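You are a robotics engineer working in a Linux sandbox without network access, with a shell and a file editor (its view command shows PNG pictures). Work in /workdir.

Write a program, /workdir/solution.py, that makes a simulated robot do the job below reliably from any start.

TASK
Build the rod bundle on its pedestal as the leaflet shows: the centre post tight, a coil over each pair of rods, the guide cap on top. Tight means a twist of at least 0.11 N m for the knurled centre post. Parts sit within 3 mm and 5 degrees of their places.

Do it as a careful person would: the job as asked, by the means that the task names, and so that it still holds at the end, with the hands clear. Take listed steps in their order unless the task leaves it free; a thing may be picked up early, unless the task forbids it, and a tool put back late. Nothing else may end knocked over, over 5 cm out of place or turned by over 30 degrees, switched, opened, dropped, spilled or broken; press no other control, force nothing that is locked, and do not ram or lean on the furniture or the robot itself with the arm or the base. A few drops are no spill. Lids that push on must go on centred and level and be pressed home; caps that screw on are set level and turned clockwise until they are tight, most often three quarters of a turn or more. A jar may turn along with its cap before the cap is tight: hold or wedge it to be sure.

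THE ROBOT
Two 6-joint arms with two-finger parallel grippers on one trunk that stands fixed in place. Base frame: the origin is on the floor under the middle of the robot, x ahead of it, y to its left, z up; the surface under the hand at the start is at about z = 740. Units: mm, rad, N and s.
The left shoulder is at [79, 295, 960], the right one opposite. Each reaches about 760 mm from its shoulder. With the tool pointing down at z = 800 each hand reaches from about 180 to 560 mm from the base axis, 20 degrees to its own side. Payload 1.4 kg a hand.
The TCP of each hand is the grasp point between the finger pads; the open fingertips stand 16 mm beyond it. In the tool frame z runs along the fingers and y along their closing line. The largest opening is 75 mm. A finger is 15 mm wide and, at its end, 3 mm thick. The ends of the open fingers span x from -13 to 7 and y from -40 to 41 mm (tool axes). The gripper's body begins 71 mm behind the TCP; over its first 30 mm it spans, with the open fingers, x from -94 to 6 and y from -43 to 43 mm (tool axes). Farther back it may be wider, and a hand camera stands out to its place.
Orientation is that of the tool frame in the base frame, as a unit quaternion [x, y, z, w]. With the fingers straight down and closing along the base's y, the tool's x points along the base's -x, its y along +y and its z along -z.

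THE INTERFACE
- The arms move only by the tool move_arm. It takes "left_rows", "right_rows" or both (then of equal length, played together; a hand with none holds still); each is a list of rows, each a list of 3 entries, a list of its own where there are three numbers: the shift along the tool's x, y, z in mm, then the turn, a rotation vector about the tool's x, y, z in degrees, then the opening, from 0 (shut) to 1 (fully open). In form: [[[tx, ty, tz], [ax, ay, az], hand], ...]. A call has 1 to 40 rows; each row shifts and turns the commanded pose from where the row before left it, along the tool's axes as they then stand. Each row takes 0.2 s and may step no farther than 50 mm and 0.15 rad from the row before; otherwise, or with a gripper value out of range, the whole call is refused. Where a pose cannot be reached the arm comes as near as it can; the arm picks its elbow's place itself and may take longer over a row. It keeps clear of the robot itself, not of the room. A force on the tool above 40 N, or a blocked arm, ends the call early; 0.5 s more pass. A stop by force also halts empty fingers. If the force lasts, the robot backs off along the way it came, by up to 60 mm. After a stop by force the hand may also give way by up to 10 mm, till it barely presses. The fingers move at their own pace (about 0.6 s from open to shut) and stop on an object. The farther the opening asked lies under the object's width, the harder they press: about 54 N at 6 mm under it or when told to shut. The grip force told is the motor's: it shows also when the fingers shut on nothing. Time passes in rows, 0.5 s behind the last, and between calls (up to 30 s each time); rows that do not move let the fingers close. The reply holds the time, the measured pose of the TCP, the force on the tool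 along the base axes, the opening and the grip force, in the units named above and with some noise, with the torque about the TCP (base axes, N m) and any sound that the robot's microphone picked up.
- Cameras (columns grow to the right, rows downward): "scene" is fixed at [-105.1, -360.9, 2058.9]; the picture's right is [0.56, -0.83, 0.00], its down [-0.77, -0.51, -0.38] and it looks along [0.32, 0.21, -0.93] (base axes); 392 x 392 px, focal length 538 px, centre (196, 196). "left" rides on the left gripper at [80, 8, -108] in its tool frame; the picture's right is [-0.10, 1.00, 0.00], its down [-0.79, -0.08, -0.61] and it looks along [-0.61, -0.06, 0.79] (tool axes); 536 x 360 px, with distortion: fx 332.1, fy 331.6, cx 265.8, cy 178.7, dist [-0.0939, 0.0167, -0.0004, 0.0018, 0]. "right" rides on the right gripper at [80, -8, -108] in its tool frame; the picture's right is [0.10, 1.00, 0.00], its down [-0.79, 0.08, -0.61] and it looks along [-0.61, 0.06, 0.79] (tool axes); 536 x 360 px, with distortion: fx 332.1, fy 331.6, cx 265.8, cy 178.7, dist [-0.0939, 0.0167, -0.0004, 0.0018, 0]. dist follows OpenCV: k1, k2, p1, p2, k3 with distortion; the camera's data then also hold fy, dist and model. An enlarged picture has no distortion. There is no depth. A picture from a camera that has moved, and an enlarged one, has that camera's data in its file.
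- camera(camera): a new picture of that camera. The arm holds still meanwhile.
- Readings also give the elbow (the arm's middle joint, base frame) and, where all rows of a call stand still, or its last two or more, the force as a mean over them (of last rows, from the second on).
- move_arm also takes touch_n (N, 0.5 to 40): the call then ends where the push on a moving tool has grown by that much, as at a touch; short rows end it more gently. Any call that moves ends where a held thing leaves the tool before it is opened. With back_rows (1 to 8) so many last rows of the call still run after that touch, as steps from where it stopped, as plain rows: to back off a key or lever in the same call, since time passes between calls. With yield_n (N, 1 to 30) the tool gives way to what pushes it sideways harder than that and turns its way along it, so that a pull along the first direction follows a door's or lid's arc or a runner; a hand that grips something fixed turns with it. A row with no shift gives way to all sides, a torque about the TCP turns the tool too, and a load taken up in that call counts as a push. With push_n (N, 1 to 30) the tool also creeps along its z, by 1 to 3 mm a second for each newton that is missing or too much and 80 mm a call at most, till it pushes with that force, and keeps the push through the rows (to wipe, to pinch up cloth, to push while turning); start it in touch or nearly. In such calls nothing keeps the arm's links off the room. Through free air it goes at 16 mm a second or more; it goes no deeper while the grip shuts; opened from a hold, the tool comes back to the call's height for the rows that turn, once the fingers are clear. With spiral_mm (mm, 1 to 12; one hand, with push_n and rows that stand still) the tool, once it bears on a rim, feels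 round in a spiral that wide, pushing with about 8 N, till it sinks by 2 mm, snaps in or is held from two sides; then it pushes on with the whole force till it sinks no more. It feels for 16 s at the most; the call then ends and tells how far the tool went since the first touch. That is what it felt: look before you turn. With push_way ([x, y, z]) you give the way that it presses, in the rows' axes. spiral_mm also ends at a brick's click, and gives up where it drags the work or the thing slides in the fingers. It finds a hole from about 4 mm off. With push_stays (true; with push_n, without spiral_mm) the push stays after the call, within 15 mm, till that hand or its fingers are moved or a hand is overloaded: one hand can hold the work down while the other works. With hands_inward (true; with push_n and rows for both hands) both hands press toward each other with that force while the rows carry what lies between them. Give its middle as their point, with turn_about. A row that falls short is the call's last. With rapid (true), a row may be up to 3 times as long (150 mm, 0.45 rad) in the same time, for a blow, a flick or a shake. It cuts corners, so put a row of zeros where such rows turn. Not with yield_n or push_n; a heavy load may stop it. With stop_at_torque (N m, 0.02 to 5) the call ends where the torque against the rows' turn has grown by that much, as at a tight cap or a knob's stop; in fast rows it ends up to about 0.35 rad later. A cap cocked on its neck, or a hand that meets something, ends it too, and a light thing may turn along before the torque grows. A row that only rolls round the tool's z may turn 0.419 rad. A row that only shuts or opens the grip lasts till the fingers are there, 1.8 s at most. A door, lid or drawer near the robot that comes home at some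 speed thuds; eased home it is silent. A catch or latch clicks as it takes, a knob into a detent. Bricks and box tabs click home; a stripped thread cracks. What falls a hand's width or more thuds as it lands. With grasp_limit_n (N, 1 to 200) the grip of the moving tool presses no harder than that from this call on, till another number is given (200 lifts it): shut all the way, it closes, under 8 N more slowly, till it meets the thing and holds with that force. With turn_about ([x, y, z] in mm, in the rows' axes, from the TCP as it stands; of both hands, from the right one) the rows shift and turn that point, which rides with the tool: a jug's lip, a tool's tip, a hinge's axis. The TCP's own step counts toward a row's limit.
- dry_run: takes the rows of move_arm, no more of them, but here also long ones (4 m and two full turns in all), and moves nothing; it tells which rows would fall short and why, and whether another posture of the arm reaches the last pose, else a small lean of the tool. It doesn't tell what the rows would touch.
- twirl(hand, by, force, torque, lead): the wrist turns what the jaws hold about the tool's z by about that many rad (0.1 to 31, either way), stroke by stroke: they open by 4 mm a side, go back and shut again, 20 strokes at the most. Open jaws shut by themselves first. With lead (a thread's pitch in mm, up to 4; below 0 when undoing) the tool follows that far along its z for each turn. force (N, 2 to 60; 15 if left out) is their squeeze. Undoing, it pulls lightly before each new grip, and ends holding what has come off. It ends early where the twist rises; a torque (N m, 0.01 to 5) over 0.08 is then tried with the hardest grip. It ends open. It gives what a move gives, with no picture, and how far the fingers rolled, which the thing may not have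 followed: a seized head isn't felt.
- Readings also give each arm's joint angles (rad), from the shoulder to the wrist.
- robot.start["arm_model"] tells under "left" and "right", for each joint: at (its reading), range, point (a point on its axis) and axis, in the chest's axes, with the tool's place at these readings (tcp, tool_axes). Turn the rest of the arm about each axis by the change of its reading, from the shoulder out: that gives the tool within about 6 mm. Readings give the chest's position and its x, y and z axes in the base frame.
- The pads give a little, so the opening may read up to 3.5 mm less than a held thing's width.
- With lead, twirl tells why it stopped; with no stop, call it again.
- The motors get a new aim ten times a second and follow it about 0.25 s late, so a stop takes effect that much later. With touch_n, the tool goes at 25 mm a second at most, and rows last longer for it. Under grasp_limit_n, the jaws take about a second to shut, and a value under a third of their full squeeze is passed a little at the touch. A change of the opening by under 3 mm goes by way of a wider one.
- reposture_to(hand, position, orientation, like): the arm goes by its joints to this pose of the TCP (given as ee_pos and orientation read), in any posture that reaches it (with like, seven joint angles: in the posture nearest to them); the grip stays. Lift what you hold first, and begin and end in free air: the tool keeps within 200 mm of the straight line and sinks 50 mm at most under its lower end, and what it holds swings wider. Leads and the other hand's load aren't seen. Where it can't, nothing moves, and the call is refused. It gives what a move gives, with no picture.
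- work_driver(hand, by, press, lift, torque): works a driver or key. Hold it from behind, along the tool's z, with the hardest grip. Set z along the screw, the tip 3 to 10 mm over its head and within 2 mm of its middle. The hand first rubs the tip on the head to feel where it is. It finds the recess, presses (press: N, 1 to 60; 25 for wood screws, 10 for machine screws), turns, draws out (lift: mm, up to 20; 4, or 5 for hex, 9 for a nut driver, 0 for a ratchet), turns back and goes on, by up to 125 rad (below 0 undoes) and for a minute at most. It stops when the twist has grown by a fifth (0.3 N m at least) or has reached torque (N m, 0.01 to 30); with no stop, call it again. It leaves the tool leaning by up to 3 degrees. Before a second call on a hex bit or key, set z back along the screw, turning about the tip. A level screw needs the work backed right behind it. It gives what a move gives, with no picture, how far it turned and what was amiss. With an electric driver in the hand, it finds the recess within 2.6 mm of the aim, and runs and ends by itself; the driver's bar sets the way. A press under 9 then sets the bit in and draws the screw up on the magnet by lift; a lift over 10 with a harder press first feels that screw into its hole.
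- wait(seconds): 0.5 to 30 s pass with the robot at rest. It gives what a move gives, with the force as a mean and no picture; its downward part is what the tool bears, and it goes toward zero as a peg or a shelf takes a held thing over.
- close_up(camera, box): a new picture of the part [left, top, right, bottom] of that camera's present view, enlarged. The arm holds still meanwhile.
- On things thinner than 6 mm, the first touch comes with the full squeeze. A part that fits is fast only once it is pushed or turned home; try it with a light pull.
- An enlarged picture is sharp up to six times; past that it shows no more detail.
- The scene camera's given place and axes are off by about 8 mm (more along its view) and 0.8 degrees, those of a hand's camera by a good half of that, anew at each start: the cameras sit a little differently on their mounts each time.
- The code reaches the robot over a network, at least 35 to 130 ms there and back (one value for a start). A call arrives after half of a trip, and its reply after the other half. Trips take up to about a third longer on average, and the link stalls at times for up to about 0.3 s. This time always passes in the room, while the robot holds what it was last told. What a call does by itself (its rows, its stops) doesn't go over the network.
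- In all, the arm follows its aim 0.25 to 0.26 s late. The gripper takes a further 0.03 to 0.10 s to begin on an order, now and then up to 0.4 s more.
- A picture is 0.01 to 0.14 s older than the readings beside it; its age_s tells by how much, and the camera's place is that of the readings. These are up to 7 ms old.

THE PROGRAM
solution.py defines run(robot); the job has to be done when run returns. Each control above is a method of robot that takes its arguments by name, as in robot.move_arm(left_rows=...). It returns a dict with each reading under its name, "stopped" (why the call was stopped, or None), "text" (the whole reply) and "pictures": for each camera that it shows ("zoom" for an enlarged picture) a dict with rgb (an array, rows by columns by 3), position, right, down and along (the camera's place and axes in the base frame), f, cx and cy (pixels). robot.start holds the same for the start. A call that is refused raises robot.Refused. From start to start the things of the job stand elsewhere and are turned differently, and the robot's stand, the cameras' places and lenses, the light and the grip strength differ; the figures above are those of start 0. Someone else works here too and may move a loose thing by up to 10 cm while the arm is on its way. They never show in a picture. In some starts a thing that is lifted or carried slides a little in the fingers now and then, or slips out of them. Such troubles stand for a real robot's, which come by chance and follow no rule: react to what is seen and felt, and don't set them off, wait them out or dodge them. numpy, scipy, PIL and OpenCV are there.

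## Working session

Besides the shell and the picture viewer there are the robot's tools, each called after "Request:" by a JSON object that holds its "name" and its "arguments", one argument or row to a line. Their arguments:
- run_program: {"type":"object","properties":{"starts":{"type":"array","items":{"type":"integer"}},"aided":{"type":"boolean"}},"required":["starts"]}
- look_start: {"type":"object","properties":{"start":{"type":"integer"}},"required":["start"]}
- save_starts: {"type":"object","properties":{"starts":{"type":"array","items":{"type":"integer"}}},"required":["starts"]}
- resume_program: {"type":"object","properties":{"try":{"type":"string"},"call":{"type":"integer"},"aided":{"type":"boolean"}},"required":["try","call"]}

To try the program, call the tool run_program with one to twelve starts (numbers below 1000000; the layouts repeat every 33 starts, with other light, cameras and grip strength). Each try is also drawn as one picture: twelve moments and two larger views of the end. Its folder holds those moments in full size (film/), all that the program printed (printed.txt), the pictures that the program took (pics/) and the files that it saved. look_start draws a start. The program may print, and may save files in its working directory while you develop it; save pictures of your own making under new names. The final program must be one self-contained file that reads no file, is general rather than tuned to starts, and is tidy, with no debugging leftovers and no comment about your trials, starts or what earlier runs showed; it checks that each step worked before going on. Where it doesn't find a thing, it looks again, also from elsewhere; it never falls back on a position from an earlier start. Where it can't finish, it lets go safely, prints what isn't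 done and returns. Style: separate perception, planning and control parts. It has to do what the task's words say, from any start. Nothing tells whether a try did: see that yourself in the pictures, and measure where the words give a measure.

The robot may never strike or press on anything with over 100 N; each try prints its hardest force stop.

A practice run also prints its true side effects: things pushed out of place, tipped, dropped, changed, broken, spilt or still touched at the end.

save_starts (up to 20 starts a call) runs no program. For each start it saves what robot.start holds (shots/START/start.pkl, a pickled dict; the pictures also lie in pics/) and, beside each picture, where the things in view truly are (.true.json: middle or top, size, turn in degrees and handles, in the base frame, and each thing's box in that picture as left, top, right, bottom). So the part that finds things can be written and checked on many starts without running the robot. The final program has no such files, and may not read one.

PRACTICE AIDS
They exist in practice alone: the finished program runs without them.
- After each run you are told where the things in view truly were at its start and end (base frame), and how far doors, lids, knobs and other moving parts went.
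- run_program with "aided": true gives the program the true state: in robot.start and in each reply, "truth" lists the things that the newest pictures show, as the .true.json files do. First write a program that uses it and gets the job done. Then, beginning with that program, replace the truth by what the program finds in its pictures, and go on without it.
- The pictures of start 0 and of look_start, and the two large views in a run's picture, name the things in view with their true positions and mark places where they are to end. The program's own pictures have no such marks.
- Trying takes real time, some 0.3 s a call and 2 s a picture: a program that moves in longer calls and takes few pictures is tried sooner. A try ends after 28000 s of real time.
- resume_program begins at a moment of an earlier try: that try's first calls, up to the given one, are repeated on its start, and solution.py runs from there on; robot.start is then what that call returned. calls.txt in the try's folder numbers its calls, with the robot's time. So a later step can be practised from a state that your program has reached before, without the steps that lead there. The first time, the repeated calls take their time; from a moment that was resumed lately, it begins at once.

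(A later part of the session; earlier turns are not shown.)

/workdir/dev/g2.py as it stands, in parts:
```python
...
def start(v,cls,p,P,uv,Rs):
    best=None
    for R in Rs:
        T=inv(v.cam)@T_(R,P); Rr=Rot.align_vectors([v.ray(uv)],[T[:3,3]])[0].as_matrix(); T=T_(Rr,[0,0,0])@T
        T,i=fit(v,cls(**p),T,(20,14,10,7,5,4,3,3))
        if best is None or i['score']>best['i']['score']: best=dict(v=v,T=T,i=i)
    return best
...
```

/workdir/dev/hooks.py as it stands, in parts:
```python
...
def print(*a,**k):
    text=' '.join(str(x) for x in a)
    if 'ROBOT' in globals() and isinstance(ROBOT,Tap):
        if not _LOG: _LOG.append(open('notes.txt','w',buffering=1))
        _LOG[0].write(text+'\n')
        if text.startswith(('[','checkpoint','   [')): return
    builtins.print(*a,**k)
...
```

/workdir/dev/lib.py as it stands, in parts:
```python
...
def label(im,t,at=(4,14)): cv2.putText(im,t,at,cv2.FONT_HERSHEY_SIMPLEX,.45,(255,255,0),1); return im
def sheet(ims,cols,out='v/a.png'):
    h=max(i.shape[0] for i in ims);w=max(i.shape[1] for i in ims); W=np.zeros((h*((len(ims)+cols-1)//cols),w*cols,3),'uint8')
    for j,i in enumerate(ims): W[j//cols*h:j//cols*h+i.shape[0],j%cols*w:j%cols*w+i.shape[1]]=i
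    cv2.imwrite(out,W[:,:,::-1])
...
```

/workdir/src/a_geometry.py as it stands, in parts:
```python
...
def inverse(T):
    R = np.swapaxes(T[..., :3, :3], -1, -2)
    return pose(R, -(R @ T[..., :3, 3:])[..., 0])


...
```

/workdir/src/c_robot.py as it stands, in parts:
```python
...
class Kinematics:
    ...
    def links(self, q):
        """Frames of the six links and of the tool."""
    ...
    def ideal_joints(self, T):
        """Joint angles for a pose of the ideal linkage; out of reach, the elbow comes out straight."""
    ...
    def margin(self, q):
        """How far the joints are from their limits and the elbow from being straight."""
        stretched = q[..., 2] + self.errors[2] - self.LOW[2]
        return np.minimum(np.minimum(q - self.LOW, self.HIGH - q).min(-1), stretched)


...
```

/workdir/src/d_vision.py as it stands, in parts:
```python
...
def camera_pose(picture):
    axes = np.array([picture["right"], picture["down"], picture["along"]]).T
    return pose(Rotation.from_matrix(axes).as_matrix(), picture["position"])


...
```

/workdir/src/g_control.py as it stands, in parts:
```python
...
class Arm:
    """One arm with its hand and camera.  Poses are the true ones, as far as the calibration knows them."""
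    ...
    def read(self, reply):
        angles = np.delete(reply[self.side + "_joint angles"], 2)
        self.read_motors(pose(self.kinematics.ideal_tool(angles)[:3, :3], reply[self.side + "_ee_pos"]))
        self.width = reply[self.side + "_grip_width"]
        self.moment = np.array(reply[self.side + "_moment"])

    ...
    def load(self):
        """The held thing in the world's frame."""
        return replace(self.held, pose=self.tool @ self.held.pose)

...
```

Request:
{"name": "run_program", "arguments": {
  "starts": [132,149,153,158,133,135,139,140,144,147,152,161]
}}

```text
start 132: the program ran to its end; ended at 908 s after 473 calls; force stops 0; side effects: none; picture: runs/047_start132/film.png
truly, at the start (base frame, mm): rod collar middle [233.0, -294.0, 772.0], turned -3.0 degrees; blue-tipped rod middle [386.0, 212.0, 810.0], turned -90.0 degrees; blue-tipped rod middle [386.0, 174.0, 810.0], turned -90.0 degrees; blue-tipped rod middle [386.0, 136.0, 810.0], turned -90.0 degrees; blue-tipped rod middle [386.0, 98.0, 810.0], turned -90.0 degrees; blue-tipped rod middle [430.0, 212.0, 810.0], turned -90.0 degrees; blue-tipped rod middle [430.0, 174.0, 810.0], turned -90.0 degrees; blue-tipped rod middle [430.0, 136.0, 810.0], turned -90.0 degrees; blue-tipped rod middle [430.0, 98.0, 810.0], turned -90.0 degrees; tied copper coil middle [251.0, 206.0, 757.0], turned -172.0 degrees; tied copper coil middle [271.0, -23.0, 757.0], turned 6.0 degrees; tied copper coil middle [391.0, 296.0, 757.0], turned -88.0 degrees; tied copper coil middle [331.0, 234.0, 765.0], turned 180.0 degrees; guide cap middle [424.0, -371.0, 765.0], turned 78.0 degrees; knurled centre post middle [421.0, -153.0, 765.0], turned -65.0 degrees; setting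 pedestal middle [380.0, -60.0, 761.0], turned -90.0 degrees
truly, at the end (base frame, mm): rod collar middle [380.0, -60.0, 805.0], turned -91.0 degrees; blue-tipped rod middle [370.0, -32.0, 846.0], turned -80.0 degrees; blue-tipped rod middle [351.0, -70.0, 846.0], turned -57.0 degrees; blue-tipped rod middle [370.0, -89.0, 846.0], turned -151.0 degrees; blue-tipped rod middle [389.0, -89.0, 846.0], turned -152.0 degrees; blue-tipped rod middle [351.0, -50.0, 846.0], turned 172.0 degrees; blue-tipped rod middle [390.0, -32.0, 846.0], turned -46.0 degrees; blue-tipped rod middle [408.0, -51.0, 846.0], turned -13.0 degrees; blue-tipped rod middle [408.0, -70.0, 846.0], turned -57.0 degrees; tied copper coil middle [407.0, -61.0, 823.0], turned -180.0 degrees; tied copper coil middle [379.0, -90.0, 823.0], turned -90.0 degrees; tied copper coil middle [379.0, -33.0, 823.0], turned -91.0 degrees; tied copper coil middle [352.0, -61.0, 823.0], turned 179.0 degrees; guide cap middle [379.0, -61.0, 907.0], turned 90.0 degrees; knurled centre post middle [380.0, -60.0, 858.0], turned 84.0 degrees; collar board middle [406.0, -294.0, 749.0], turned -90.0 degrees
Setback: stopped in row 1 (left hand): the held thing left the tool; the commanded pose is now the measured one
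Setback: stopped in row 11 (right hand): the held thing left the tool; the commanded pose is now the measured one
Setback: the cap isn't where it was
The rod bundle is built.

start 149: the program ran to its end; ended at 868 s after 466 calls; force stops 0; side effects: none; picture: runs/047_start149/film.png
truly, at the start (base frame, mm): rod collar middle [538.0, -497.0, 772.0], turned 50.0 degrees; blue-tipped rod middle [436.0, 162.0, 810.0], turned -90.0 degrees; blue-tipped rod middle [436.0, 124.0, 810.0], turned -90.0 degrees; blue-tipped rod middle [436.0, 86.0, 810.0], turned -90.0 degrees; blue-tipped rod middle [436.0, 48.0, 810.0], turned -90.0 degrees; blue-tipped rod middle [480.0, 162.0, 810.0], turned -90.0 degrees; blue-tipped rod middle [480.0, 124.0, 810.0], turned -90.0 degrees; blue-tipped rod middle [480.0, 86.0, 810.0], turned -90.0 degrees; blue-tipped rod middle [480.0, 48.0, 810.0], turned -90.0 degrees; tied copper coil middle [299.0, -94.0, 757.0], turned 169.0 degrees; tied copper coil middle [265.0, 107.0, 757.0], turned 17.0 degrees; tied copper coil middle [642.0, 165.0, 757.0], turned -51.0 degrees; tied copper coil middle [398.0, 329.0, 757.0], turned -7.0 degrees; guide cap middle [338.0, -299.0, 762.0], turned -82.0 degrees; knurled centre post middle [565.0, -327.0, 764.0], turned 88.0 degrees; setting pedestal middle [430.0, -110.0, 761.0], turned -90.0 degrees
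truly, at the end (base frame, mm): rod collar middle [430.0, -110.0, 805.0], turned 90.0 degrees; blue-tipped rod middle [458.0, -100.0, 846.0], turned -102.0 degrees; blue-tipped rod middle [402.0, -119.0, 846.0], turned -135.0 degrees; blue-tipped rod middle [458.0, -120.0, 846.0], turned -58.0 degrees; blue-tipped rod middle [440.0, -81.0, 846.0], turned -48.0 degrees; blue-tipped rod middle [402.0, -100.0, 846.0], turned -91.0 degrees; blue-tipped rod middle [420.0, -81.0, 846.0], turned -145.0 degrees; blue-tipped rod middle [420.0, -138.0, 846.0], turned 180.0 degrees; tied copper coil middle [430.0, -137.0, 823.0], turned 89.0 degrees; tied copper coil middle [456.0, -110.0, 823.0], turned 0.0 degrees; tied copper coil middle [430.0, -82.0, 823.0], turned -91.0 degrees; tied copper coil middle [399.0, -110.0, 823.0], turned 180.0 degrees; guide cap middle [431.0, -110.0, 907.0], turned -90.0 degrees; knurled centre post middle [430.0, -110.0, 858.0], turned 158.0 degrees; collar board middle [443.0, -330.0, 749.0], turned -97.0 degrees; rod board middle [430.0, 105.0, 753.0], turned -90.0 degrees
Setback: the cap isn't seen where it was
The rod bundle is built.

start 153: the program ran to its end; ended at 893 s after 502 calls; force stops 0; side effects: none; picture: runs/047_start153/film.png
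truly, at the start (base frame, mm): rod collar middle [325.0, -366.0, 772.0], turned -23.0 degrees; blue-tipped rod middle [486.0, 212.0, 810.0], turned -90.0 degrees; blue-tipped rod middle [486.0, 174.0, 810.0], turned -90.0 degrees; blue-tipped rod middle [486.0, 136.0, 810.0], turned -90.0 degrees; blue-tipped rod middle [530.0, 212.0, 810.0], turned -90.0 degrees; blue-tipped rod middle [530.0, 174.0, 810.0], turned -90.0 degrees; blue-tipped rod middle [530.0, 136.0, 810.0], turned -90.0 degrees; blue-tipped rod middle [530.0, 98.0, 810.0], turned -90.0 degrees; tied copper coil middle [553.0, 301.0, 757.0], turned 84.0 degrees; tied copper coil middle [536.0, 358.0, 757.0], turned 92.0 degrees; tied copper coil middle [342.0, 223.0, 757.0], turned -31.0 degrees; tied copper coil middle [446.0, 240.0, 765.0], turned 31.0 degrees; guide cap middle [588.0, -358.0, 764.0], turned -132.0 degrees; knurled centre post middle [508.0, -154.0, 766.0], turned -19.0 degrees; rod board middle [480.0, 155.0, 753.0], turned -90.0 degrees; setting pedestal middle [480.0, -60.0, 761.0], turned -90.0 degrees
truly, at the end (base frame, mm): rod collar middle [480.0, -60.0, 805.0], turned 90.0 degrees; blue-tipped rod middle [508.0, -50.0, 846.0], turned -104.0 degrees; blue-tipped rod middle [470.0, -88.0, 846.0], turned -143.0 degrees; blue-tipped rod middle [490.0, -88.0, 846.0], turned -123.0 degrees; blue-tipped rod middle [508.0, -70.0, 846.0], turned -48.0 degrees; blue-tipped rod middle [490.0, -31.0, 846.0], turned -47.0 degrees; blue-tipped rod middle [452.0, -69.0, 846.0], turned -46.0 degrees; blue-tipped rod middle [470.0, -31.0, 846.0], turned -1.0 degrees; blue-tipped rod middle [452.0, -50.0, 846.0], turned -139.0 degrees; tied copper coil middle [480.0, -30.0,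 823.0], turned -90.0 degrees; tied copper coil middle [452.0, -61.0, 823.0], turned 0.0 degrees; tied copper coil middle [506.0, -58.0, 823.0], turned 3.0 degrees; tied copper coil middle [480.0, -87.0, 823.0], turned 92.0 degrees; guide cap middle [479.0, -60.0, 907.0], turned -90.0 degrees; knurled centre post middle [480.0, -60.0, 858.0], turned -122.0 degrees; collar board middle [499.0, -290.0, 749.0], turned -92.0 degrees
Setback: the rack isn't seen clearly
The rod bundle is built.

start 158: the program ran to its end; ended at 882 s after 514 calls; force stops 0; side effects: none; picture: runs/047_start158/film.png
truly, at the start (base frame, mm): rod collar middle [328.0, -97.0, 772.0], turned 81.0 degrees; blue-tipped rod middle [487.0, 322.0, 810.0], turned -93.0 degrees; blue-tipped rod middle [485.0, 284.0, 810.0], turned -93.0 degrees; blue-tipped rod middle [483.0, 246.0, 810.0], turned -93.0 degrees; blue-tipped rod middle [481.0, 208.0, 810.0], turned -93.0 degrees; blue-tipped rod middle [531.0, 319.0, 810.0], turned -93.0 degrees; blue-tipped rod middle [529.0, 282.0, 810.0], turned -93.0 degrees; blue-tipped rod middle [527.0, 244.0, 810.0], turned -93.0 degrees; blue-tipped rod middle [524.0, 206.0, 810.0], turned -93.0 degrees; tied copper coil middle [407.0, 249.0, 765.0], turned 84.0 degrees; tied copper coil middle [635.0, 396.0, 757.0], turned -2.0 degrees; tied copper coil middle [335.0, 10.0, 757.0], turned 119.0 degrees; tied copper coil middle [337.0, 147.0, 757.0], turned 99.0 degrees; guide cap middle [337.0, -279.0, 757.0], turned 50.0 degrees; knurled centre post middle [588.0, 37.0, 772.0], turned -92.0 degrees; setting pedestal middle [480.0, 40.0, 761.0], turned -90.0 degrees
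truly, at the end (base frame, mm): rod collar middle [480.0, 40.0, 805.0], turned 89.0 degrees; blue-tipped rod middle [470.0, 12.0, 846.0], turned -170.0 degrees; blue-tipped rod middle [491.0, 68.0, 846.0], turned -148.0 degrees; blue-tipped rod middle [509.0, 49.0, 846.0], turned -35.0 degrees; blue-tipped rod middle [508.0, 30.0, 846.0], turned -63.0 degrees; blue-tipped rod middle [471.0, 69.0, 846.0], turned -152.0 degrees; blue-tipped rod middle [452.0, 50.0, 846.0], turned 174.0 degrees; blue-tipped rod middle [452.0, 31.0, 846.0], turned -57.0 degrees; blue-tipped rod middle [490.0, 11.0, 846.0], turned -35.0 degrees; tied copper coil middle [479.0, 13.0, 823.0], turned 88.0 degrees; tied copper coil middle [453.0, 39.0, 823.0], turned 1.0 degrees; tied copper coil middle [480.0, 67.0, 823.0], turned 89.0 degrees; tied copper coil middle [507.0, 38.0, 823.0], turned 179.0 degrees; guide cap middle [481.0, 40.0, 907.0], turned -1.0 degrees; knurled centre post middle [480.0, 40.0, 858.0], turned -93.0 degrees; rod board middle [478.0, 266.0, 753.0], turned -93.0 degrees
The rod bundle is built.

start 133: the program ran to its end; ended at 825 s after 484 calls; force stops 0; side effects: none; picture: runs/047_start133/film.png
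truly, at the start (base frame, mm): rod collar middle [319.0, -121.0, 776.0], turned -137.0 degrees; blue-tipped rod middle [436.0, 308.0, 810.0], turned -89.0 degrees; blue-tipped rod middle [437.0, 270.0, 810.0], turned -89.0 degrees; blue-tipped rod middle [437.0, 232.0, 810.0], turned -89.0 degrees; blue-tipped rod middle [438.0, 194.0, 810.0], turned -89.0 degrees; blue-tipped rod middle [480.0, 309.0, 810.0], turned -89.0 degrees; blue-tipped rod middle [481.0, 271.0, 810.0], turned -89.0 degrees; blue-tipped rod middle [481.0, 233.0, 810.0], turned -89.0 degrees; blue-tipped rod middle [482.0, 195.0, 810.0], turned -89.0 degrees; tied copper coil middle [355.0, 298.0, 765.0], turned -51.0 degrees; tied copper coil middle [588.0, 352.0, 757.0], turned 125.0 degrees; tied copper coil middle [329.0, 418.0, 757.0], turned 52.0 degrees; tied copper coil middle [366.0, 239.0, 765.0], turned -179.0 degrees; guide cap middle [282.0, -267.0, 757.0], turned -105.0 degrees; knurled centre post middle [582.0, -325.0, 772.0], turned 42.0 degrees; rod board middle [431.0, 251.0, 753.0], turned -89.0 degrees
truly, at the end (base frame, mm): rod collar middle [430.0, 40.0, 805.0], turned -91.0 degrees; blue-tipped rod middle [402.0, 50.0, 846.0], turned -89.0 degrees; blue-tipped rod middle [440.0, 68.0, 846.0], turned 16.0 degrees; blue-tipped rod middle [459.0, 49.0, 846.0], turned -105.0 degrees; blue-tipped rod middle [458.0, 30.0, 846.0], turned -79.0 degrees; blue-tipped rod middle [421.0, 68.0, 846.0], turned -87.0 degrees; blue-tipped rod middle [402.0, 30.0, 846.0], turned -57.0 degrees; blue-tipped rod middle [420.0, 12.0, 846.0], turned -12.0 degrees; blue-tipped rod middle [439.0, 12.0, 846.0], turned -43.0 degrees; tied copper coil middle [401.0, 39.0, 823.0], turned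 179.0 degrees; tied copper coil middle [431.0, 14.0, 823.0], turned 92.0 degrees; tied copper coil middle [458.0, 40.0, 823.0], turned 0.0 degrees; tied copper coil middle [429.0, 67.0, 823.0], turned -89.0 degrees; guide cap middle [430.0, 40.0, 907.0], turned -180.0 degrees; knurled centre post middle [430.0, 40.0, 858.0], turned 87.0 degrees; rod board middle [431.0, 251.0, 753.0], turned -89.0 degrees
Setback: the cap isn't seen where it was
The rod bundle is built.

start 135: the program ran to its end; ended at 1006 s after 576 calls; force stops 0; side effects: none; picture: runs/047_start135/film.png
truly, at the start (base frame, mm): rod collar middle [315.0, -217.0, 780.0], turned 12.0 degrees; blue-tipped rod middle [386.0, 312.0, 810.0], turned -90.0 degrees; blue-tipped rod middle [386.0, 274.0, 810.0], turned -90.0 degrees; blue-tipped rod middle [386.0, 236.0, 810.0], turned -90.0 degrees; blue-tipped rod middle [386.0, 198.0, 810.0], turned -90.0 degrees; blue-tipped rod middle [430.0, 312.0, 810.0], turned -90.0 degrees; blue-tipped rod middle [430.0, 274.0, 810.0], turned -90.0 degrees; blue-tipped rod middle [430.0, 236.0, 810.0], turned -90.0 degrees; blue-tipped rod middle [430.0, 198.0, 810.0], turned -90.0 degrees; tied copper coil middle [410.0, 385.0, 750.0], turned -70.0 degrees; tied copper coil middle [296.0, 483.0, 757.0], turned 168.0 degrees; tied copper coil middle [363.0, 461.0, 757.0], turned -59.0 degrees; tied copper coil middle [217.0, -63.0, 757.0], turned 149.0 degrees; guide cap middle [479.0, -259.0, 765.0], turned -85.0 degrees; knurled centre post middle [215.0, 108.0, 772.0], turned -113.0 degrees; setting pedestal middle [380.0, 40.0, 761.0], turned -90.0 degrees
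truly, at the end (base frame, mm): rod collar middle [380.0, 40.0, 805.0], turned -1.0 degrees; blue-tipped rod middle [353.0, 51.0, 846.0], turned 179.0 degrees; blue-tipped rod middle [391.0, 68.0, 846.0], turned 7.0 degrees; blue-tipped rod middle [409.0, 49.0, 846.0], turned -100.0 degrees; blue-tipped rod middle [409.0, 30.0, 846.0], turned -80.0 degrees; blue-tipped rod middle [372.0, 69.0, 846.0], turned -91.0 degrees; blue-tipped rod middle [352.0, 31.0, 846.0], turned -58.0 degrees; blue-tipped rod middle [370.0, 12.0, 846.0], turned -16.0 degrees; blue-tipped rod middle [390.0, 12.0, 846.0], turned -32.0 degrees; tied copper coil middle [381.0, 67.0, 823.0], turned 88.0 degrees; tied copper coil middle [407.0, 41.0, 823.0], turned -179.0 degrees; tied copper coil middle [353.0, 40.0, 823.0], turned 178.0 degrees; tied copper coil middle [380.0, 13.0, 823.0], turned -90.0 degrees; guide cap middle [382.0, 41.0, 907.0], turned -92.0 degrees; knurled centre post middle [380.0, 40.0, 858.0], turned 36.0 degrees; rod board middle [380.0, 255.0, 753.0], turned -90.0 degrees
Setback: stopped in row 9 (left hand): the held thing left the tool; the commanded pose is now the measured one
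Setback: the coil had to be pushed clear
The rod bundle is built.

start 139: the program ran to its end; ended at 922 s after 515 calls; force stops 0; side effects: none; picture: runs/047_start139/film.png
truly, at the start (base frame, mm): rod collar middle [311.0, -254.0, 780.0], turned 86.0 degrees; blue-tipped rod middle [386.0, 162.0, 810.0], turned -90.0 degrees; blue-tipped rod middle [386.0, 124.0, 810.0], turned -90.0 degrees; blue-tipped rod middle [386.0, 86.0, 810.0], turned -90.0 degrees; blue-tipped rod middle [386.0, 48.0, 810.0], turned -90.0 degrees; blue-tipped rod middle [430.0, 162.0, 810.0], turned -90.0 degrees; blue-tipped rod middle [430.0, 124.0, 810.0], turned -90.0 degrees; blue-tipped rod middle [430.0, 86.0, 810.0], turned -90.0 degrees; blue-tipped rod middle [430.0, 48.0, 810.0], turned -90.0 degrees; tied copper coil middle [479.0, 292.0, 757.0], turned -99.0 degrees; tied copper coil middle [239.0, 240.0, 757.0], turned 170.0 degrees; tied copper coil middle [261.0, -64.0, 757.0], turned 143.0 degrees; tied copper coil middle [383.0, 263.0, 757.0], turned 161.0 degrees; guide cap middle [342.0, -530.0, 757.0], turned -132.0 degrees; knurled centre post middle [316.0, -347.0, 780.0], turned 167.0 degrees; setting pedestal middle [380.0, -110.0, 761.0], turned -90.0 degrees
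truly, at the end (base frame, mm): rod collar middle [380.0, -110.0, 805.0], turned 0.0 degrees; blue-tipped rod middle [370.0, -81.0, 846.0], turned -136.0 degrees; blue-tipped rod middle [408.0, -100.0, 846.0], turned -42.0 degrees; blue-tipped rod middle [370.0, -138.0, 846.0], turned 179.0 degrees; blue-tipped rod middle [389.0, -138.0, 846.0], turned -166.0 degrees; blue-tipped rod middle [351.0, -100.0, 846.0], turned 171.0 degrees; blue-tipped rod middle [389.0, -81.0, 846.0], turned -50.0 degrees; blue-tipped rod middle [351.0, -119.0, 846.0], turned -122.0 degrees; blue-tipped rod middle [408.0, -119.0, 846.0], turned -123.0 degrees; tied copper coil middle [381.0, -80.0, 823.0], turned 92.0 degrees; tied copper coil middle [406.0, -110.0, 823.0], turned 179.0 degrees; tied copper coil middle [381.0, -138.0, 823.0], turned 90.0 degrees; tied copper coil middle [352.0, -112.0, 823.0], turned 0.0 degrees; guide cap middle [380.0, -109.0, 907.0], turned -90.0 degrees; knurled centre post middle [380.0, -110.0, 858.0], turned 151.0 degrees; collar board middle [382.0, -322.0, 749.0], turned -88.0 degrees
Setback: the coil isn't where it was
The rod bundle is built.

start 140: the program ran to its end; ended at 811 s after 446 calls; force stops 0; side effects: none; picture: runs/047_start140/film.png
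truly, at the start (base frame, mm): rod collar middle [420.0, -125.0, 781.0], turned -89.0 degrees; blue-tipped rod middle [372.0, 312.0, 810.0], turned -88.0 degrees; blue-tipped rod middle [373.0, 274.0, 810.0], turned -88.0 degrees; blue-tipped rod middle [374.0, 236.0, 810.0], turned -88.0 degrees; blue-tipped rod middle [375.0, 198.0, 810.0], turned -88.0 degrees; blue-tipped rod middle [416.0, 314.0, 810.0], turned -88.0 degrees; blue-tipped rod middle [417.0, 276.0, 810.0], turned -88.0 degrees; blue-tipped rod middle [418.0, 238.0, 810.0], turned -88.0 degrees; blue-tipped rod middle [419.0, 200.0, 810.0], turned -88.0 degrees; tied copper coil middle [434.0, 422.0, 757.0], turned -170.0 degrees; tied copper coil middle [253.0, 192.0, 750.0], turned 114.0 degrees; tied copper coil middle [419.0, 355.0, 765.0], turned 62.0 degrees; tied copper coil middle [631.0, 444.0, 757.0], turned 176.0 degrees; guide cap middle [287.0, -124.0, 763.0], turned -109.0 degrees; knurled centre post middle [452.0, -344.0, 772.0], turned 172.0 degrees; setting pedestal middle [380.0, 40.0, 761.0], turned -90.0 degrees
truly, at the end (base frame, mm): rod collar middle [380.0, 40.0, 805.0], turned -91.0 degrees; blue-tipped rod middle [389.0, 11.0, 846.0], turned 148.0 degrees; blue-tipped rod middle [370.0, 12.0, 846.0], turned -167.0 degrees; blue-tipped rod middle [352.0, 50.0, 846.0], turned -74.0 degrees; blue-tipped rod middle [390.0, 68.0, 846.0], turned 16.0 degrees; blue-tipped rod middle [408.0, 30.0, 846.0], turned 150.0 degrees; blue-tipped rod middle [409.0, 49.0, 846.0], turned 122.0 degrees; blue-tipped rod middle [371.0, 68.0, 846.0], turned -88.0 degrees; blue-tipped rod middle [352.0, 31.0, 846.0], turned 32.0 degrees; tied copper coil middle [409.0, 41.0, 823.0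], turned 178.0 degrees; tied copper coil middle [352.0, 39.0, 823.0], turned 180.0 degrees; tied copper coil middle [381.0, 12.0, 823.0], turned -89.0 degrees; tied copper coil middle [380.0, 69.0, 823.0], turned 91.0 degrees; guide cap middle [381.0, 41.0, 907.0], turned -91.0 degrees; knurled centre post middle [380.0, 40.0, 858.0], turned -110.0 degrees; rod board middle [368.0, 255.0, 753.0], turned -88.0 degrees
The rod bundle is built.

start 144: the program ran to its end; ended at 792 s after 439 calls; force stops 0; side effects: none; picture: runs/047_start144/film.png
truly, at the start (base frame, mm): rod collar middle [321.0, -191.0, 775.0], turned 68.0 degrees; blue-tipped rod middle [436.0, 262.0, 810.0], turned -90.0 degrees; blue-tipped rod middle [436.0, 224.0, 810.0], turned -90.0 degrees; blue-tipped rod middle [436.0, 186.0, 810.0], turned -90.0 degrees; blue-tipped rod middle [436.0, 148.0, 810.0], turned -90.0 degrees; blue-tipped rod middle [480.0, 262.0, 810.0], turned -90.0 degrees; blue-tipped rod middle [480.0, 224.0, 810.0], turned -90.0 degrees; blue-tipped rod middle [480.0, 186.0, 810.0], turned -90.0 degrees; blue-tipped rod middle [480.0, 148.0, 810.0], turned -90.0 degrees; tied copper coil middle [529.0, 235.0, 762.0], turned 76.0 degrees; tied copper coil middle [274.0, 217.0, 757.0], turned 155.0 degrees; tied copper coil middle [347.0, 367.0, 757.0], turned -97.0 degrees; tied copper coil middle [254.0, -62.0, 757.0], turned 57.0 degrees; guide cap middle [499.0, -340.0, 763.0], turned 47.0 degrees; knurled centre post middle [528.0, -125.0, 772.0], turned 124.0 degrees; setting pedestal middle [430.0, -10.0, 761.0], turned -90.0 degrees
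truly, at the end (base frame, mm): rod collar middle [430.0, -10.0, 805.0], turned -1.0 degrees; blue-tipped rod middle [401.0, -19.0, 846.0], turned -135.0 degrees; blue-tipped rod middle [440.0, 18.0, 846.0], turned -57.0 degrees; blue-tipped rod middle [459.0, 0.0, 846.0], turned -102.0 degrees; blue-tipped rod middle [458.0, -20.0, 846.0], turned -79.0 degrees; blue-tipped rod middle [421.0, 19.0, 846.0], turned 30.0 degrees; blue-tipped rod middle [402.0, 0.0, 846.0], turned -171.0 degrees; blue-tipped rod middle [420.0, -38.0, 846.0], turned -15.0 degrees; blue-tipped rod middle [440.0, -38.0, 846.0], turned -46.0 degrees; tied copper coil middle [402.0, -10.0, 823.0], turned -1.0 degrees; tied copper coil middle [457.0, -9.0, 823.0], turned -180.0 degrees; tied copper coil middle [430.0, -37.0, 823.0], turned 90.0 degrees; tied copper coil middle [432.0, 18.0, 823.0], turned 90.0 degrees; guide cap middle [430.0, -9.0, 907.0], turned 90.0 degrees; knurled centre post middle [430.0, -10.0, 858.0], turned 92.0 degrees; rod board middle [430.0, 205.0, 753.0], turned -90.0 degrees
The rod bundle is built.

start 147: the program ran to its end; ended at 1087 s after 572 calls; force stops 0; side effects: none; picture: runs/047_start147/film.png
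truly, at the start (base frame, mm): rod collar middle [365.0, -195.0, 781.0], turned -30.0 degrees; blue-tipped rod middle [374.0, 254.0, 810.0], turned -91.0 degrees; blue-tipped rod middle [373.0, 216.0, 810.0], turned -91.0 degrees; blue-tipped rod middle [372.0, 178.0, 810.0], turned -91.0 degrees; blue-tipped rod middle [372.0, 140.0, 810.0], turned -91.0 degrees; blue-tipped rod middle [418.0, 253.0, 810.0], turned -91.0 degrees; blue-tipped rod middle [417.0, 215.0, 810.0], turned -91.0 degrees; blue-tipped rod middle [416.0, 177.0, 810.0], turned -91.0 degrees; blue-tipped rod middle [416.0, 139.0, 810.0], turned -91.0 degrees; tied copper coil middle [235.0, 41.0, 757.0], turned -106.0 degrees; tied copper coil middle [221.0, 124.0, 757.0], turned 30.0 degrees; tied copper coil middle [498.0, 375.0, 757.0], turned -129.0 degrees; tied copper coil middle [393.0, 361.0, 757.0], turned 6.0 degrees; guide cap middle [516.0, -321.0, 762.0], turned -176.0 degrees; knurled centre post middle [473.0, -191.0, 780.0], turned 147.0 degrees; setting pedestal middle [380.0, -10.0, 761.0], turned -90.0 degrees
truly, at the end (base frame, mm): rod collar middle [380.0, -10.0, 805.0], turned -90.0 degrees; blue-tipped rod middle [352.0, 0.0, 846.0], turned -168.0 degrees; blue-tipped rod middle [371.0, 18.0, 846.0], turned -78.0 degrees; blue-tipped rod middle [409.0, 0.0, 846.0], turned -95.0 degrees; blue-tipped rod middle [409.0, -20.0, 846.0], turned -78.0 degrees; blue-tipped rod middle [352.0, -20.0, 846.0], turned -140.0 degrees; blue-tipped rod middle [390.0, 18.0, 846.0], turned -79.0 degrees; blue-tipped rod middle [371.0, -39.0, 846.0], turned -6.0 degrees; blue-tipped rod middle [390.0, -39.0, 846.0], turned -33.0 degrees; tied copper coil middle [351.0, -11.0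, 823.0], turned -179.0 degrees; tied copper coil middle [381.0, 20.0, 823.0], turned -88.0 degrees; tied copper coil middle [407.0, -8.0, 823.0], turned -178.0 degrees; tied copper coil middle [381.0, -38.0, 823.0], turned -91.0 degrees; guide cap middle [381.0, -11.0, 907.0], turned -179.0 degrees; knurled centre post middle [380.0, -10.0, 858.0], turned 117.0 degrees; rod board middle [367.0, 198.0, 753.0], turned -91.0 degrees
Setback: the coil isn't seen where it was
Setback: the coil isn't where it was
Setback: stopped in row 10 (right hand): the held thing left the tool; the commanded pose is now the measured one
Setback: the hand came too near the robot's body
Setback: stopped in row 3 (right hand): the arm was blocked (forearm on something outside); the commanded pose is now the measured one
Setback: the coil had to be pushed clear
The rod bundle is built.

start 152: the program ran to its end; ended at 1026 s after 548 calls; force stops 0; side effects: none; picture: runs/047_start152/film.png
truly, at the start (base frame, mm): rod collar middle [333.0, -395.0, 772.0], turned -73.0 degrees; blue-tipped rod middle [486.0, 162.0, 810.0], turned -90.0 degrees; blue-tipped rod middle [486.0, 124.0, 810.0], turned -90.0 degrees; blue-tipped rod middle [486.0, 86.0, 810.0], turned -90.0 degrees; blue-tipped rod middle [486.0, 48.0, 810.0], turned -90.0 degrees; blue-tipped rod middle [530.0, 162.0, 810.0], turned -90.0 degrees; blue-tipped rod middle [530.0, 124.0, 810.0], turned -90.0 degrees; blue-tipped rod middle [530.0, 86.0, 810.0], turned -90.0 degrees; blue-tipped rod middle [530.0, 48.0, 810.0], turned -90.0 degrees; tied copper coil middle [423.0, 290.0, 757.0], turned -176.0 degrees; tied copper coil middle [617.0, 269.0, 757.0], turned 164.0 degrees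; tied copper coil middle [327.0, -78.0, 757.0], turned -1.0 degrees; tied copper coil middle [595.0, 32.0, 750.0], turned 147.0 degrees; guide cap middle [583.0, -423.0, 763.0], turned 99.0 degrees; knurled centre post middle [351.0, -227.0, 772.0], turned 117.0 degrees; setting pedestal middle [480.0, -110.0, 761.0], turned -90.0 degrees
truly, at the end (base frame, mm): rod collar middle [480.0, -110.0, 805.0], turned -90.0 degrees; blue-tipped rod middle [508.0, -100.0, 846.0], turned -101.0 degrees; blue-tipped rod middle [470.0, -138.0, 846.0], turned -101.0 degrees; blue-tipped rod middle [490.0, -138.0, 846.0], turned -77.0 degrees; blue-tipped rod middle [508.0, -120.0, 846.0], turned -34.0 degrees; blue-tipped rod middle [490.0, -82.0, 846.0], turned -43.0 degrees; blue-tipped rod middle [451.0, -120.0, 846.0], turned -47.0 degrees; blue-tipped rod middle [451.0, -100.0, 846.0], turned -151.0 degrees; blue-tipped rod middle [470.0, -81.0, 846.0], turned -101.0 degrees; tied copper coil middle [480.0, -136.0, 823.0], turned 93.0 degrees; tied copper coil middle [480.0, -81.0, 823.0], turned 91.0 degrees; tied copper coil middle [507.0, -110.0, 823.0], turned 0.0 degrees; tied copper coil middle [450.0, -108.0, 823.0], turned 179.0 degrees; guide cap middle [480.0, -111.0, 907.0], turned 180.0 degrees; knurled centre post middle [480.0, -110.0, 858.0], turned 71.0 degrees; collar board middle [497.0, -322.0, 749.0], turned -96.0 degrees
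Setback: the cap isn't seen where it was
The rod bundle is built.

start 161: the program ran to its end; ended at 865 s after 479 calls; force stops 0; side effects: none; picture: runs/047_start161/film.png
truly, at the start (base frame, mm): rod collar middle [266.0, -331.0, 776.0], turned -169.0 degrees; blue-tipped rod middle [386.0, 262.0, 810.0], turned -90.0 degrees; blue-tipped rod middle [386.0, 224.0, 810.0], turned -90.0 degrees; blue-tipped rod middle [386.0, 186.0, 810.0], turned -90.0 degrees; blue-tipped rod middle [386.0, 148.0, 810.0], turned -90.0 degrees; blue-tipped rod middle [430.0, 262.0, 810.0], turned -90.0 degrees; blue-tipped rod middle [430.0, 224.0, 810.0], turned -90.0 degrees; blue-tipped rod middle [430.0, 186.0, 810.0], turned -90.0 degrees; blue-tipped rod middle [430.0, 148.0, 810.0], turned -90.0 degrees; tied copper coil middle [623.0, 342.0, 757.0], turned -95.0 degrees; tied copper coil middle [479.0, 337.0, 757.0], turned 169.0 degrees; tied copper coil middle [481.0, 201.0, 762.0], turned 56.0 degrees; tied copper coil middle [213.0, 80.0, 757.0], turned -163.0 degrees; guide cap middle [412.0, -384.0, 762.0], turned 111.0 degrees; knurled centre post middle [229.0, -114.0, 772.0], turned -81.0 degrees; rod board middle [380.0, 205.0, 753.0], turned -90.0 degrees
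truly, at the end (base frame, mm): rod collar middle [380.0, -10.0, 805.0], turned -1.0 degrees; blue-tipped rod middle [352.0, 0.0, 846.0], turned 179.0 degrees; blue-tipped rod middle [371.0, 18.0, 846.0], turned -79.0 degrees; blue-tipped rod middle [409.0, -1.0, 846.0], turned 105.0 degrees; blue-tipped rod middle [408.0, -20.0, 846.0], turned -57.0 degrees; blue-tipped rod middle [352.0, -19.0, 846.0], turned -136.0 degrees; blue-tipped rod middle [390.0, 18.0, 846.0], turned -80.0 degrees; blue-tipped rod middle [370.0, -38.0, 846.0], turned -1.0 degrees; blue-tipped rod middle [389.0, -39.0, 846.0], turned -37.0 degrees; tied copper coil middle [380.0, -38.0, 823.0], turned -89.0 degrees; tied copper coil middle [407.0, -10.0, 823.0], turned -179.0 degrees; tied copper coil middle [379.0, 19.0, 823.0], turned 90.0 degrees; tied copper coil middle [351.0, -9.0, 823.0], turned -178.0 degrees; guide cap middle [380.0, -9.0, 907.0], turned 180.0 degrees; knurled centre post middle [380.0, -10.0, 858.0], turned -127.0 degrees; rod board middle [380.0, 205.0, 753.0], turned -90.0 degrees
The rod bundle is built.
```

```bash
cd /workdir; cat src/*.py | grep -v '^ *note(' | cmp - solution.py && echo same; cp solution.py final_v2.py; rm -rf src_old13; cp -r src src_old13; ls runs/047_start147; ls runs/047_start147/pics | wc -l; grep -n -i "blocked\|short\|left the tool" runs/047_start147/calls.txt | cut -c1-250 | head; head -5 runs/047_start147/calls.txt | cut -c1-250
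```

```text
same
calls.txt
film
film.png
pics
printed.txt
solution.py
260
1 0.8 s move_arm
2 3.9 s move_arm
3 6.1 s move_arm
4 6.1 s close_up
5 7.9 s move_arm
```

```bash
cd /workdir; python - <<'E'
import numpy as np
D={132:((380,-60),[(407,-61,-180),(379,-90,-90),(379,-33,-91),(352,-61,179)],(379,-61,90)),
149:((430,-110),[(430,-137,89),(456,-110,0),(430,-82,-91),(399,-110,180)],(431,-110,-90)),
153:((480,-60),[(480,-30,-90),(452,-61,0),(506,-58,3),(480,-87,92)],(479,-60,-90)),
158:((480,40),[(479,13,88),(453,39,1),(480,67,89),(507,38,179)],(481,40,-1)),
133:((430,40),[(401,39,179),(431,14,92),(458,40,0),(429,67,-89)],(430,40,-180)),
135:((380,40),[(381,67,88),(407,41,-179),(353,40,178),(380,13,-90)],(382,41,-92)),
139:((380,-110),[(381,-80,92),(406,-110,179),(381,-138,90),(352,-112,0)],(380,-109,-90)),
140:((380,40),[(409,41,178),(352,39,180),(381,12,-89),(380,69,91)],(381,41,-91)),
144:((430,-10),[(402,-10,-1),(457,-9,-180),(430,-37,90),(432,18,90)],(430,-9,90)),
147:((380,-10),[(351,-11,-179),(381,20,-88),(407,-8,-178),(381,-38,-91)],(381,-11,-179)),
152:((480,-110),[(480,-136,93),(480,-81,91),(507,-110,0),(450,-108,179)],(480,-111,180)),
161:((380,-10),[(380,-38,-89),(407,-10,-179),(379,19,90),(351,-9,-178)],(380,-9,180))}
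for s,(o,C,cap) in D.items():
    out=[]
    for x,y,a in C:
        d=np.array([x,y])-o; k=np.round(np.arctan2(d[1],d[0])/np.pi*2)*np.pi/2; u=np.array([np.cos(k),np.sin(k)])
        e=d-28.37*u; out.append(f'{np.hypot(*e):.1f}(r{e@u:+.1f},{(a+45)%90-45:+d}°)')
    print(s,*out,'cap',round(float(np.hypot(*(np.array(cap[:2])-o))),1),(cap[2]+45)%90-45)
E
```

```text
132 1.7(r-1.4,+0°) 1.9(r+1.6,+0°) 1.7(r-1.4,-1°) 1.1(r-0.4,-1°) cap 1.4 0
149 1.4(r-1.4,-1°) 2.4(r-2.4,+0°) 0.4(r-0.4,-1°) 2.6(r+2.6,+0°) cap 1.0 0
153 1.6(r+1.6,+0°) 1.1(r-0.4,+0°) 3.1(r-2.4,+3°) 1.4(r-1.4,+2°) cap 1.0 0
158 1.7(r-1.4,-2°) 1.7(r-1.4,+1°) 1.4(r-1.4,-1°) 2.4(r-1.4,-1°) cap 1.0 -1
133 1.2(r+0.6,-1°) 2.6(r-2.4,+2°) 0.4(r-0.4,+0°) 1.7(r-1.4,+1°) cap 0.0 0
135 1.7(r-1.4,-2°) 1.7(r-1.4,+1°) 1.4(r-1.4,-2°) 1.4(r-1.4,+0°) cap 2.2 -2
139 1.9(r+1.6,+2°) 2.4(r-2.4,-1°) 1.1(r-0.4,+0°) 2.0(r-0.4,+0°) cap 1.0 0
140 1.2(r+0.6,-2°) 1.1(r-0.4,+0°) 1.1(r-0.4,+1°) 0.6(r+0.6,+1°) cap 1.4 -1
144 0.4(r-0.4,-1°) 1.7(r-1.4,+0°) 1.4(r-1.4,+0°) 2.0(r-0.4,+0°) cap 1.0 0
147 1.2(r+0.6,+1°) 1.9(r+1.6,+2°) 2.4(r-1.4,+2°) 1.1(r-0.4,-1°) cap 1.4 1
152 2.4(r-2.4,+3°) 0.6(r+0.6,+1°) 1.4(r-1.4,+0°) 2.6(r+1.6,-1°) cap 1.0 0
161 0.4(r-0.4,+1°) 1.4(r-1.4,+1°) 1.2(r+0.6,+0°) 1.2(r+0.6,+2°) cap 1.0 0
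```

View /workdir/runs/047_start147/film.png

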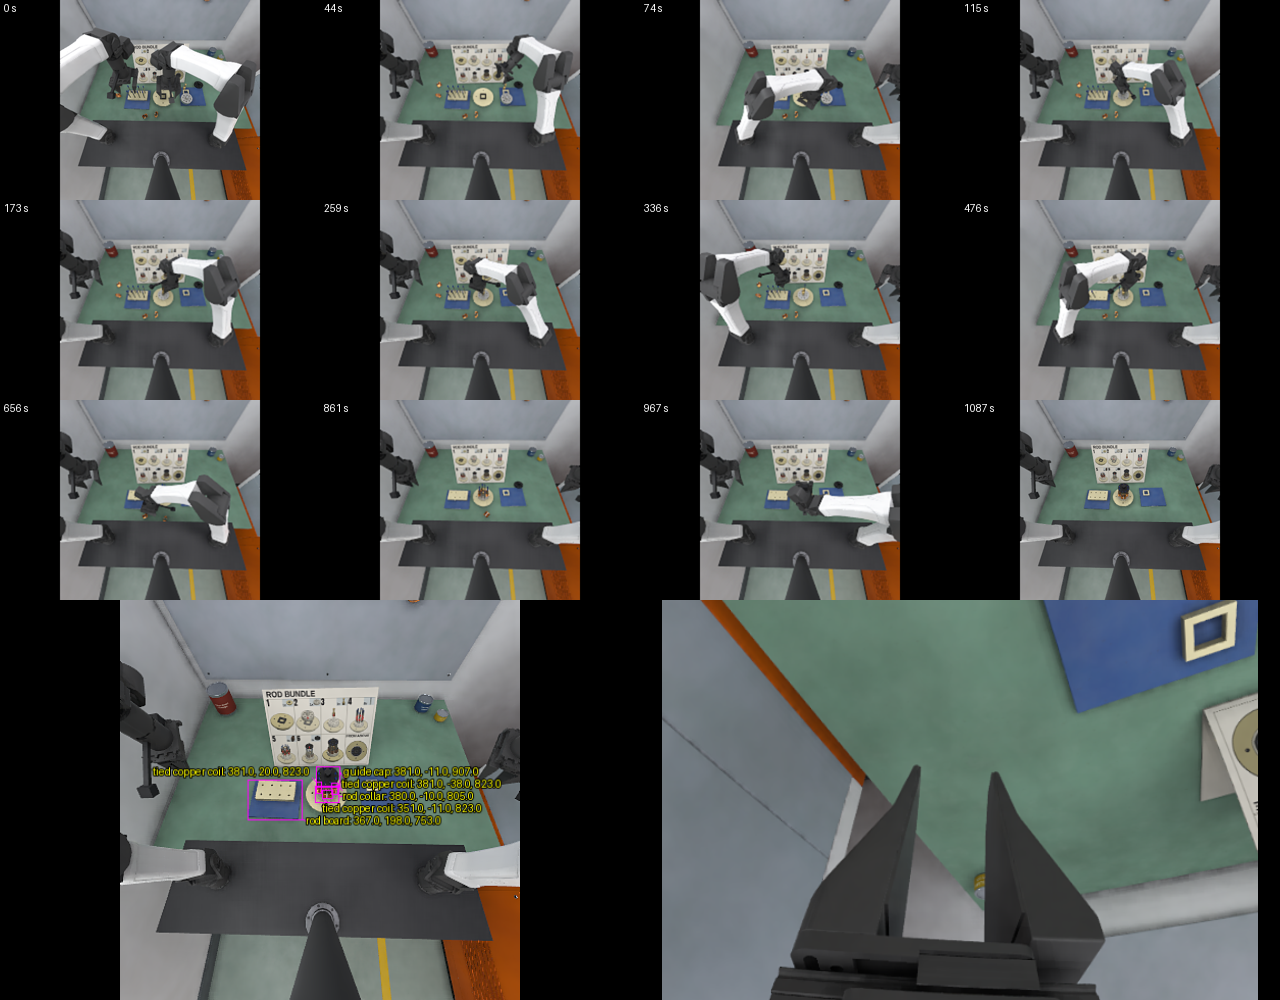

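```bash
cd /workdir; ls runs/047_start147/film; awk '$2>840 && $2<1010' runs/047_start147/calls.txt | awk '{printf "%s:%s:%s ", $1,$2,substr($4,1,1)}'; echo; ls runs/047_start147/pics | tail -50 | tr '\n' ' '; f=$(ls runs/047_start147/pics/*.json | tail -1); cat $f | head -c 700
```

```text
00_0s.png
01_44s.png
02_74s.png
03_115s.png
04_173s.png
05_259s.png
06_336s.png
07_476s.png
08_656s.png
09_861s.png
10_967s.png
11_1087s.png
449:840.7:m 450:840.7:c 451:841.5:m 452:842.5:m 453:843.8:m 454:844.6:m 455:845.3:m 456:846.8:m 457:847.5:m 458:849.1:m 459:852.2:m 460:853.5:m 461:854.5:m 462:860.8:m 463:863.4:m 464:863.6:c 465:872.9:m 466:872.9:c 467:882.7:m 468:889.3:m 469:889.4:c 470:890.1:m 471:891.3:m 472:892.7:m 473:895.0:m 474:896.6:m 475:898.1:m 476:898.9:m 477:900.7:m 478:903.4:m 479:903.5:c 480:912.9:m 481:914.5:m 482:914.5:c 483:915.9:m 484:916.6:m 485:919.0:m 486:919.8:m 487:920.9:m 488:922.5:m 489:928.5:m 490:928.5:c 491:933.2:m 492:939.8:m 493:939.9:c 494:947.3:m 495:950.5:m 496:950.5:c 497:951.3:m 498:952.2:m 499:953.6:m 500:954.5:m 501:955.3:m 502:956.8:m 503:957.5:m 504:959.1:m 505:967.3:m 506:967.4:c 507:969.8:m 508:971.3:m 509:972.9:m 510:974.5:m 511:975.2:m 512:976.1:m 513:979.3:m 514:985.6:m 515:985.7:c 516:991.9:m 517:993.5:m 518:993.5:c 519:995.0:m 520:995.7:m 521:996.5:m 522:998.0:m 523:999.4:m 524:1000.9:m 525:1007.4:m 526:1007.5:c 
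479_zoom.json 479_zoom.png 490_zoom.json 490_zoom.png 492_zoom.json 492_zoom.png 498_zoom.json 498_zoom.png 513_zoom.json 513_zoom.png 515_zoom.json 515_zoom.png 518_zoom.json 518_zoom.png 528_zoom.json 528_zoom.png 532_zoom.json 532_zoom.png 540_zoom.json 540_zoom.png 543_zoom.json 543_zoom.png 546_zoom.json 546_zoom.png 557_zoom.json 557_zoom.png 566_zoom.json 566_zoom.png 569_zoom.json 569_zoom.png 577_zoom.json 577_zoom.png 579_zoom.json 579_zoom.png 581_zoom.json 581_zoom.png 591_zoom.json 591_zoom.png 602_zoom.json 602_zoom.png 606_zoom.json 606_zoom.png 615_zoom.json 615_zoom.png 618_zoom.json 618_zoom.png 622_zoom.json 622_zoom.png 624_zoom.json 624_zoom.png {"position": [479.8, 191.9, 894.7], "right": [0.9839, -0.1533, 0.0916], "down": [-0.1188, -0.1785, 0.9768], "along": [-0.1334, -0.9719, -0.1939], "f": 398.9, "cx": 354.8, "cy": 233.8, "age_s": 0.033}
```

```bash
cd /workdir; cat > dev/q49.py <<'E'
exec(open('/workdir/dev/lib.py').read())
R=sys.argv[1]; lo,hi=map(int,sys.argv[2].split('-'))
calls=[l.split() for l in open(R+'/calls.txt')]
cl=[c for c in calls if c[3]=='close_up']
P=sorted(glob.glob(R+'/pics/*_zoom.json'),key=lambda f:int(os.path.basename(f).split('_')[0]))
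print(len(cl),len(P))
st=pickle.load(open('shots/0/start.pkl','rb'))
class F: start=st
arms=[Arm(F,s) for s in('left','right')]
ims=[]
for c,f in zip(cl,P):
    if lo<=int(c[0])<=hi:
        d=json.load(open(f)); C=camera_pose(d); out=[]
        for a in arms:
            T=C@inverse(a.given_mount); q=a.kinematics.ideal_joints(T)
            if a.kinematics.margin(q)>-0.05: out.append(f'{a.side} tcp {T[:3,3].round(0)} z {T[:3,2]} elbow {a.kinematics.links(q)[2][:3,3].round(0)} q {q}')
        print(c[0],c[1],os.path.basename(f),*out,sep=' | ')
        ims.append(label(cv2.resize(cv2.imread(f[:-4]+'png')[:,:,::-1],(400,267)),f'{c[0]} {c[1]}s'))
sheet(ims[:16],4)
E
python dev/q49.py runs/047_start147 425-497; awk '$1>=425 && $1<=480' runs/047_start147/calls.txt | awk '{printf "%s:%s:%s ", $1,$2,substr($4,1,1)}'
```

```text
127 127
426 | 772.9 | 473_zoom.json | left tcp [475.  42. 871.] z [-0.29 -0.59 -0.75] elbow [ 278.  209. 1111.] q [ 0.4   0.96  0.9   1.34  0.85 -1.72]
428 | 776.5 | 475_zoom.json | left tcp [431.  86. 942.] z [-0.12 -0.22 -0.97] elbow [ 211.  212. 1174.] q [ 0.53  0.63  1.13  1.38  1.32 -1.56]
430 | 787.1 | 477_zoom.json | left tcp [256. -43. 870.] z [-0.11 -0.23 -0.97] elbow [ 130.  176. 1194.] q [ 1.06  0.48  1.64  0.86  1.36 -1.  ]
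432 | 801.5 | 479_zoom.json | left tcp [203. -26. 822.] z [-0.19  0.02 -0.98] elbow [ 160.  142. 1164.] q [1.   0.69 1.59 0.99 1.42 0.75] | right tcp [202. -25. 823.] z [-0.19  0.02 -0.98] elbow [ 145. -199. 1199.] q [0.87 0.44 1.99 0.81 1.41 1.31]
442 | 822.8 | 490_zoom.json | left tcp [256. -17. 800.] z [-0.02  0.13 -0.99] elbow [ 157.  113. 1142.] q [ 1.09  0.81  1.45  1.    1.61 -0.48]
444 | 825.0 | 492_zoom.json | left tcp [253. -14. 776.] z [-0.04  0.19 -0.98] elbow [ 164.   97. 1122.] q [ 1.1   0.91  1.39  1.03  1.62 -0.48]
450 | 840.7 | 498_zoom.json | right tcp [251.  15. 816.] z [ 0.04  0.24 -0.97] elbow [ 129. -180. 1196.] q [ 1.05  0.46  1.92  0.53  1.49 -0.54]
464 | 863.6 | 513_zoom.json | left tcp [231.  79. 870.] z [-0.06 -0.03 -1.  ] elbow [ 123.  238. 1215.] q [0.78 0.26 1.99 0.91 1.51 0.69] | right tcp [230.  80. 870.] z [-0.06 -0.02 -1.  ] elbow [ 157. -137. 1162.] q [1.03 0.7  1.33 1.16 1.53 1.32]
466 | 872.9 | 515_zoom.json | left tcp [261.  81. 909.] z [ 0.19 -0.42 -0.89] elbow [  53.  307. 1222.] q [ 0.78 -0.11  2.24  0.57  1.4  -0.31]
469 | 889.4 | 518_zoom.json | right tcp [235. -29. 807.] z [-0.43  0.47 -0.77] elbow [ 145. -218. 1205.] q [ 0.77  0.38  2.16  0.58  0.88 -1.65]
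479 | 903.5 | 528_zoom.json | right tcp [ 273. -117.  893.] z [-0.02  0.25 -0.97] elbow [  77. -285. 1224.] q [ 0.73  0.01  2.15  0.82  1.38 -1.14]
482 | 914.5 | 532_zoom.json | right tcp [223.  20. 772.] z [-0.26 -0.15 -0.95] elbow [ 175.  -91. 1109.] q [ 1.07  0.97  1.31  1.12  1.41 -0.33]
490 | 928.5 | 540_zoom.json | left tcp [227.  64. 934.] z [ 0.    0.07 -1.  ] elbow [ 109.  244. 1218.] q [0.85 0.21 1.78 1.21 1.62 1.01] | right tcp [226.  65. 934.] z [-0.    0.07 -1.  ] elbow [ 139. -169. 1188.] q [1.03 0.53 1.34 1.21 1.53 1.07]
493 | 939.9 | 543_zoom.json | left tcp [ 254. -145.  878.] z [-0.05 -0.03 -1.  ] elbow [ 181.   86. 1097.] q [1.06 1.03 0.71 1.4  1.51 1.21] | right tcp [ 253. -145.  878.] z [-0.05 -0.03 -1.  ] elbow [ 115. -264. 1220.] q [0.57 0.17 2.06 0.96 1.57 0.62]
496 | 950.5 | 546_zoom.json | right tcp [248. -94. 798.] z [-0.15  0.31 -0.94] elbow [ 155. -252. 1209.] q [0.47 0.33 2.37 0.43 1.22 1.45]
425:772.8:m 426:772.9:c 427:776.2:m 428:776.5:c 429:787.1:m 430:787.1:c 431:801.5:m 432:801.5:c 433:802.3:m 434:803.2:m 435:804.6:m 436:805.4:m 437:806.8:m 438:807.6:m 439:809.1:m 440:817.7:m 441:822.8:m 442:822.8:c 443:825.0:m 444:825.0:c 445:825.9:m 446:827.2:m 447:828.8:m 448:834.5:m 449:840.7:m 450:840.7:c 451:841.5:m 452:842.5:m 453:843.8:m 454:844.6:m 455:845.3:m 456:846.8:m 457:847.5:m 458:849.1:m 459:852.2:m 460:853.5:m 461:854.5:m 462:860.8:m 463:863.4:m 464:863.6:c 465:872.9:m 466:872.9:c 467:882.7:m 468:889.3:m 469:889.4:c 470:890.1:m 471:891.3:m 472:892.7:m 473:895.0:m 474:896.6:m 475:898.1:m 476:898.9:m 477:900.7:m 478:903.4:m 479:903.5:c 480:912.9:m 
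```

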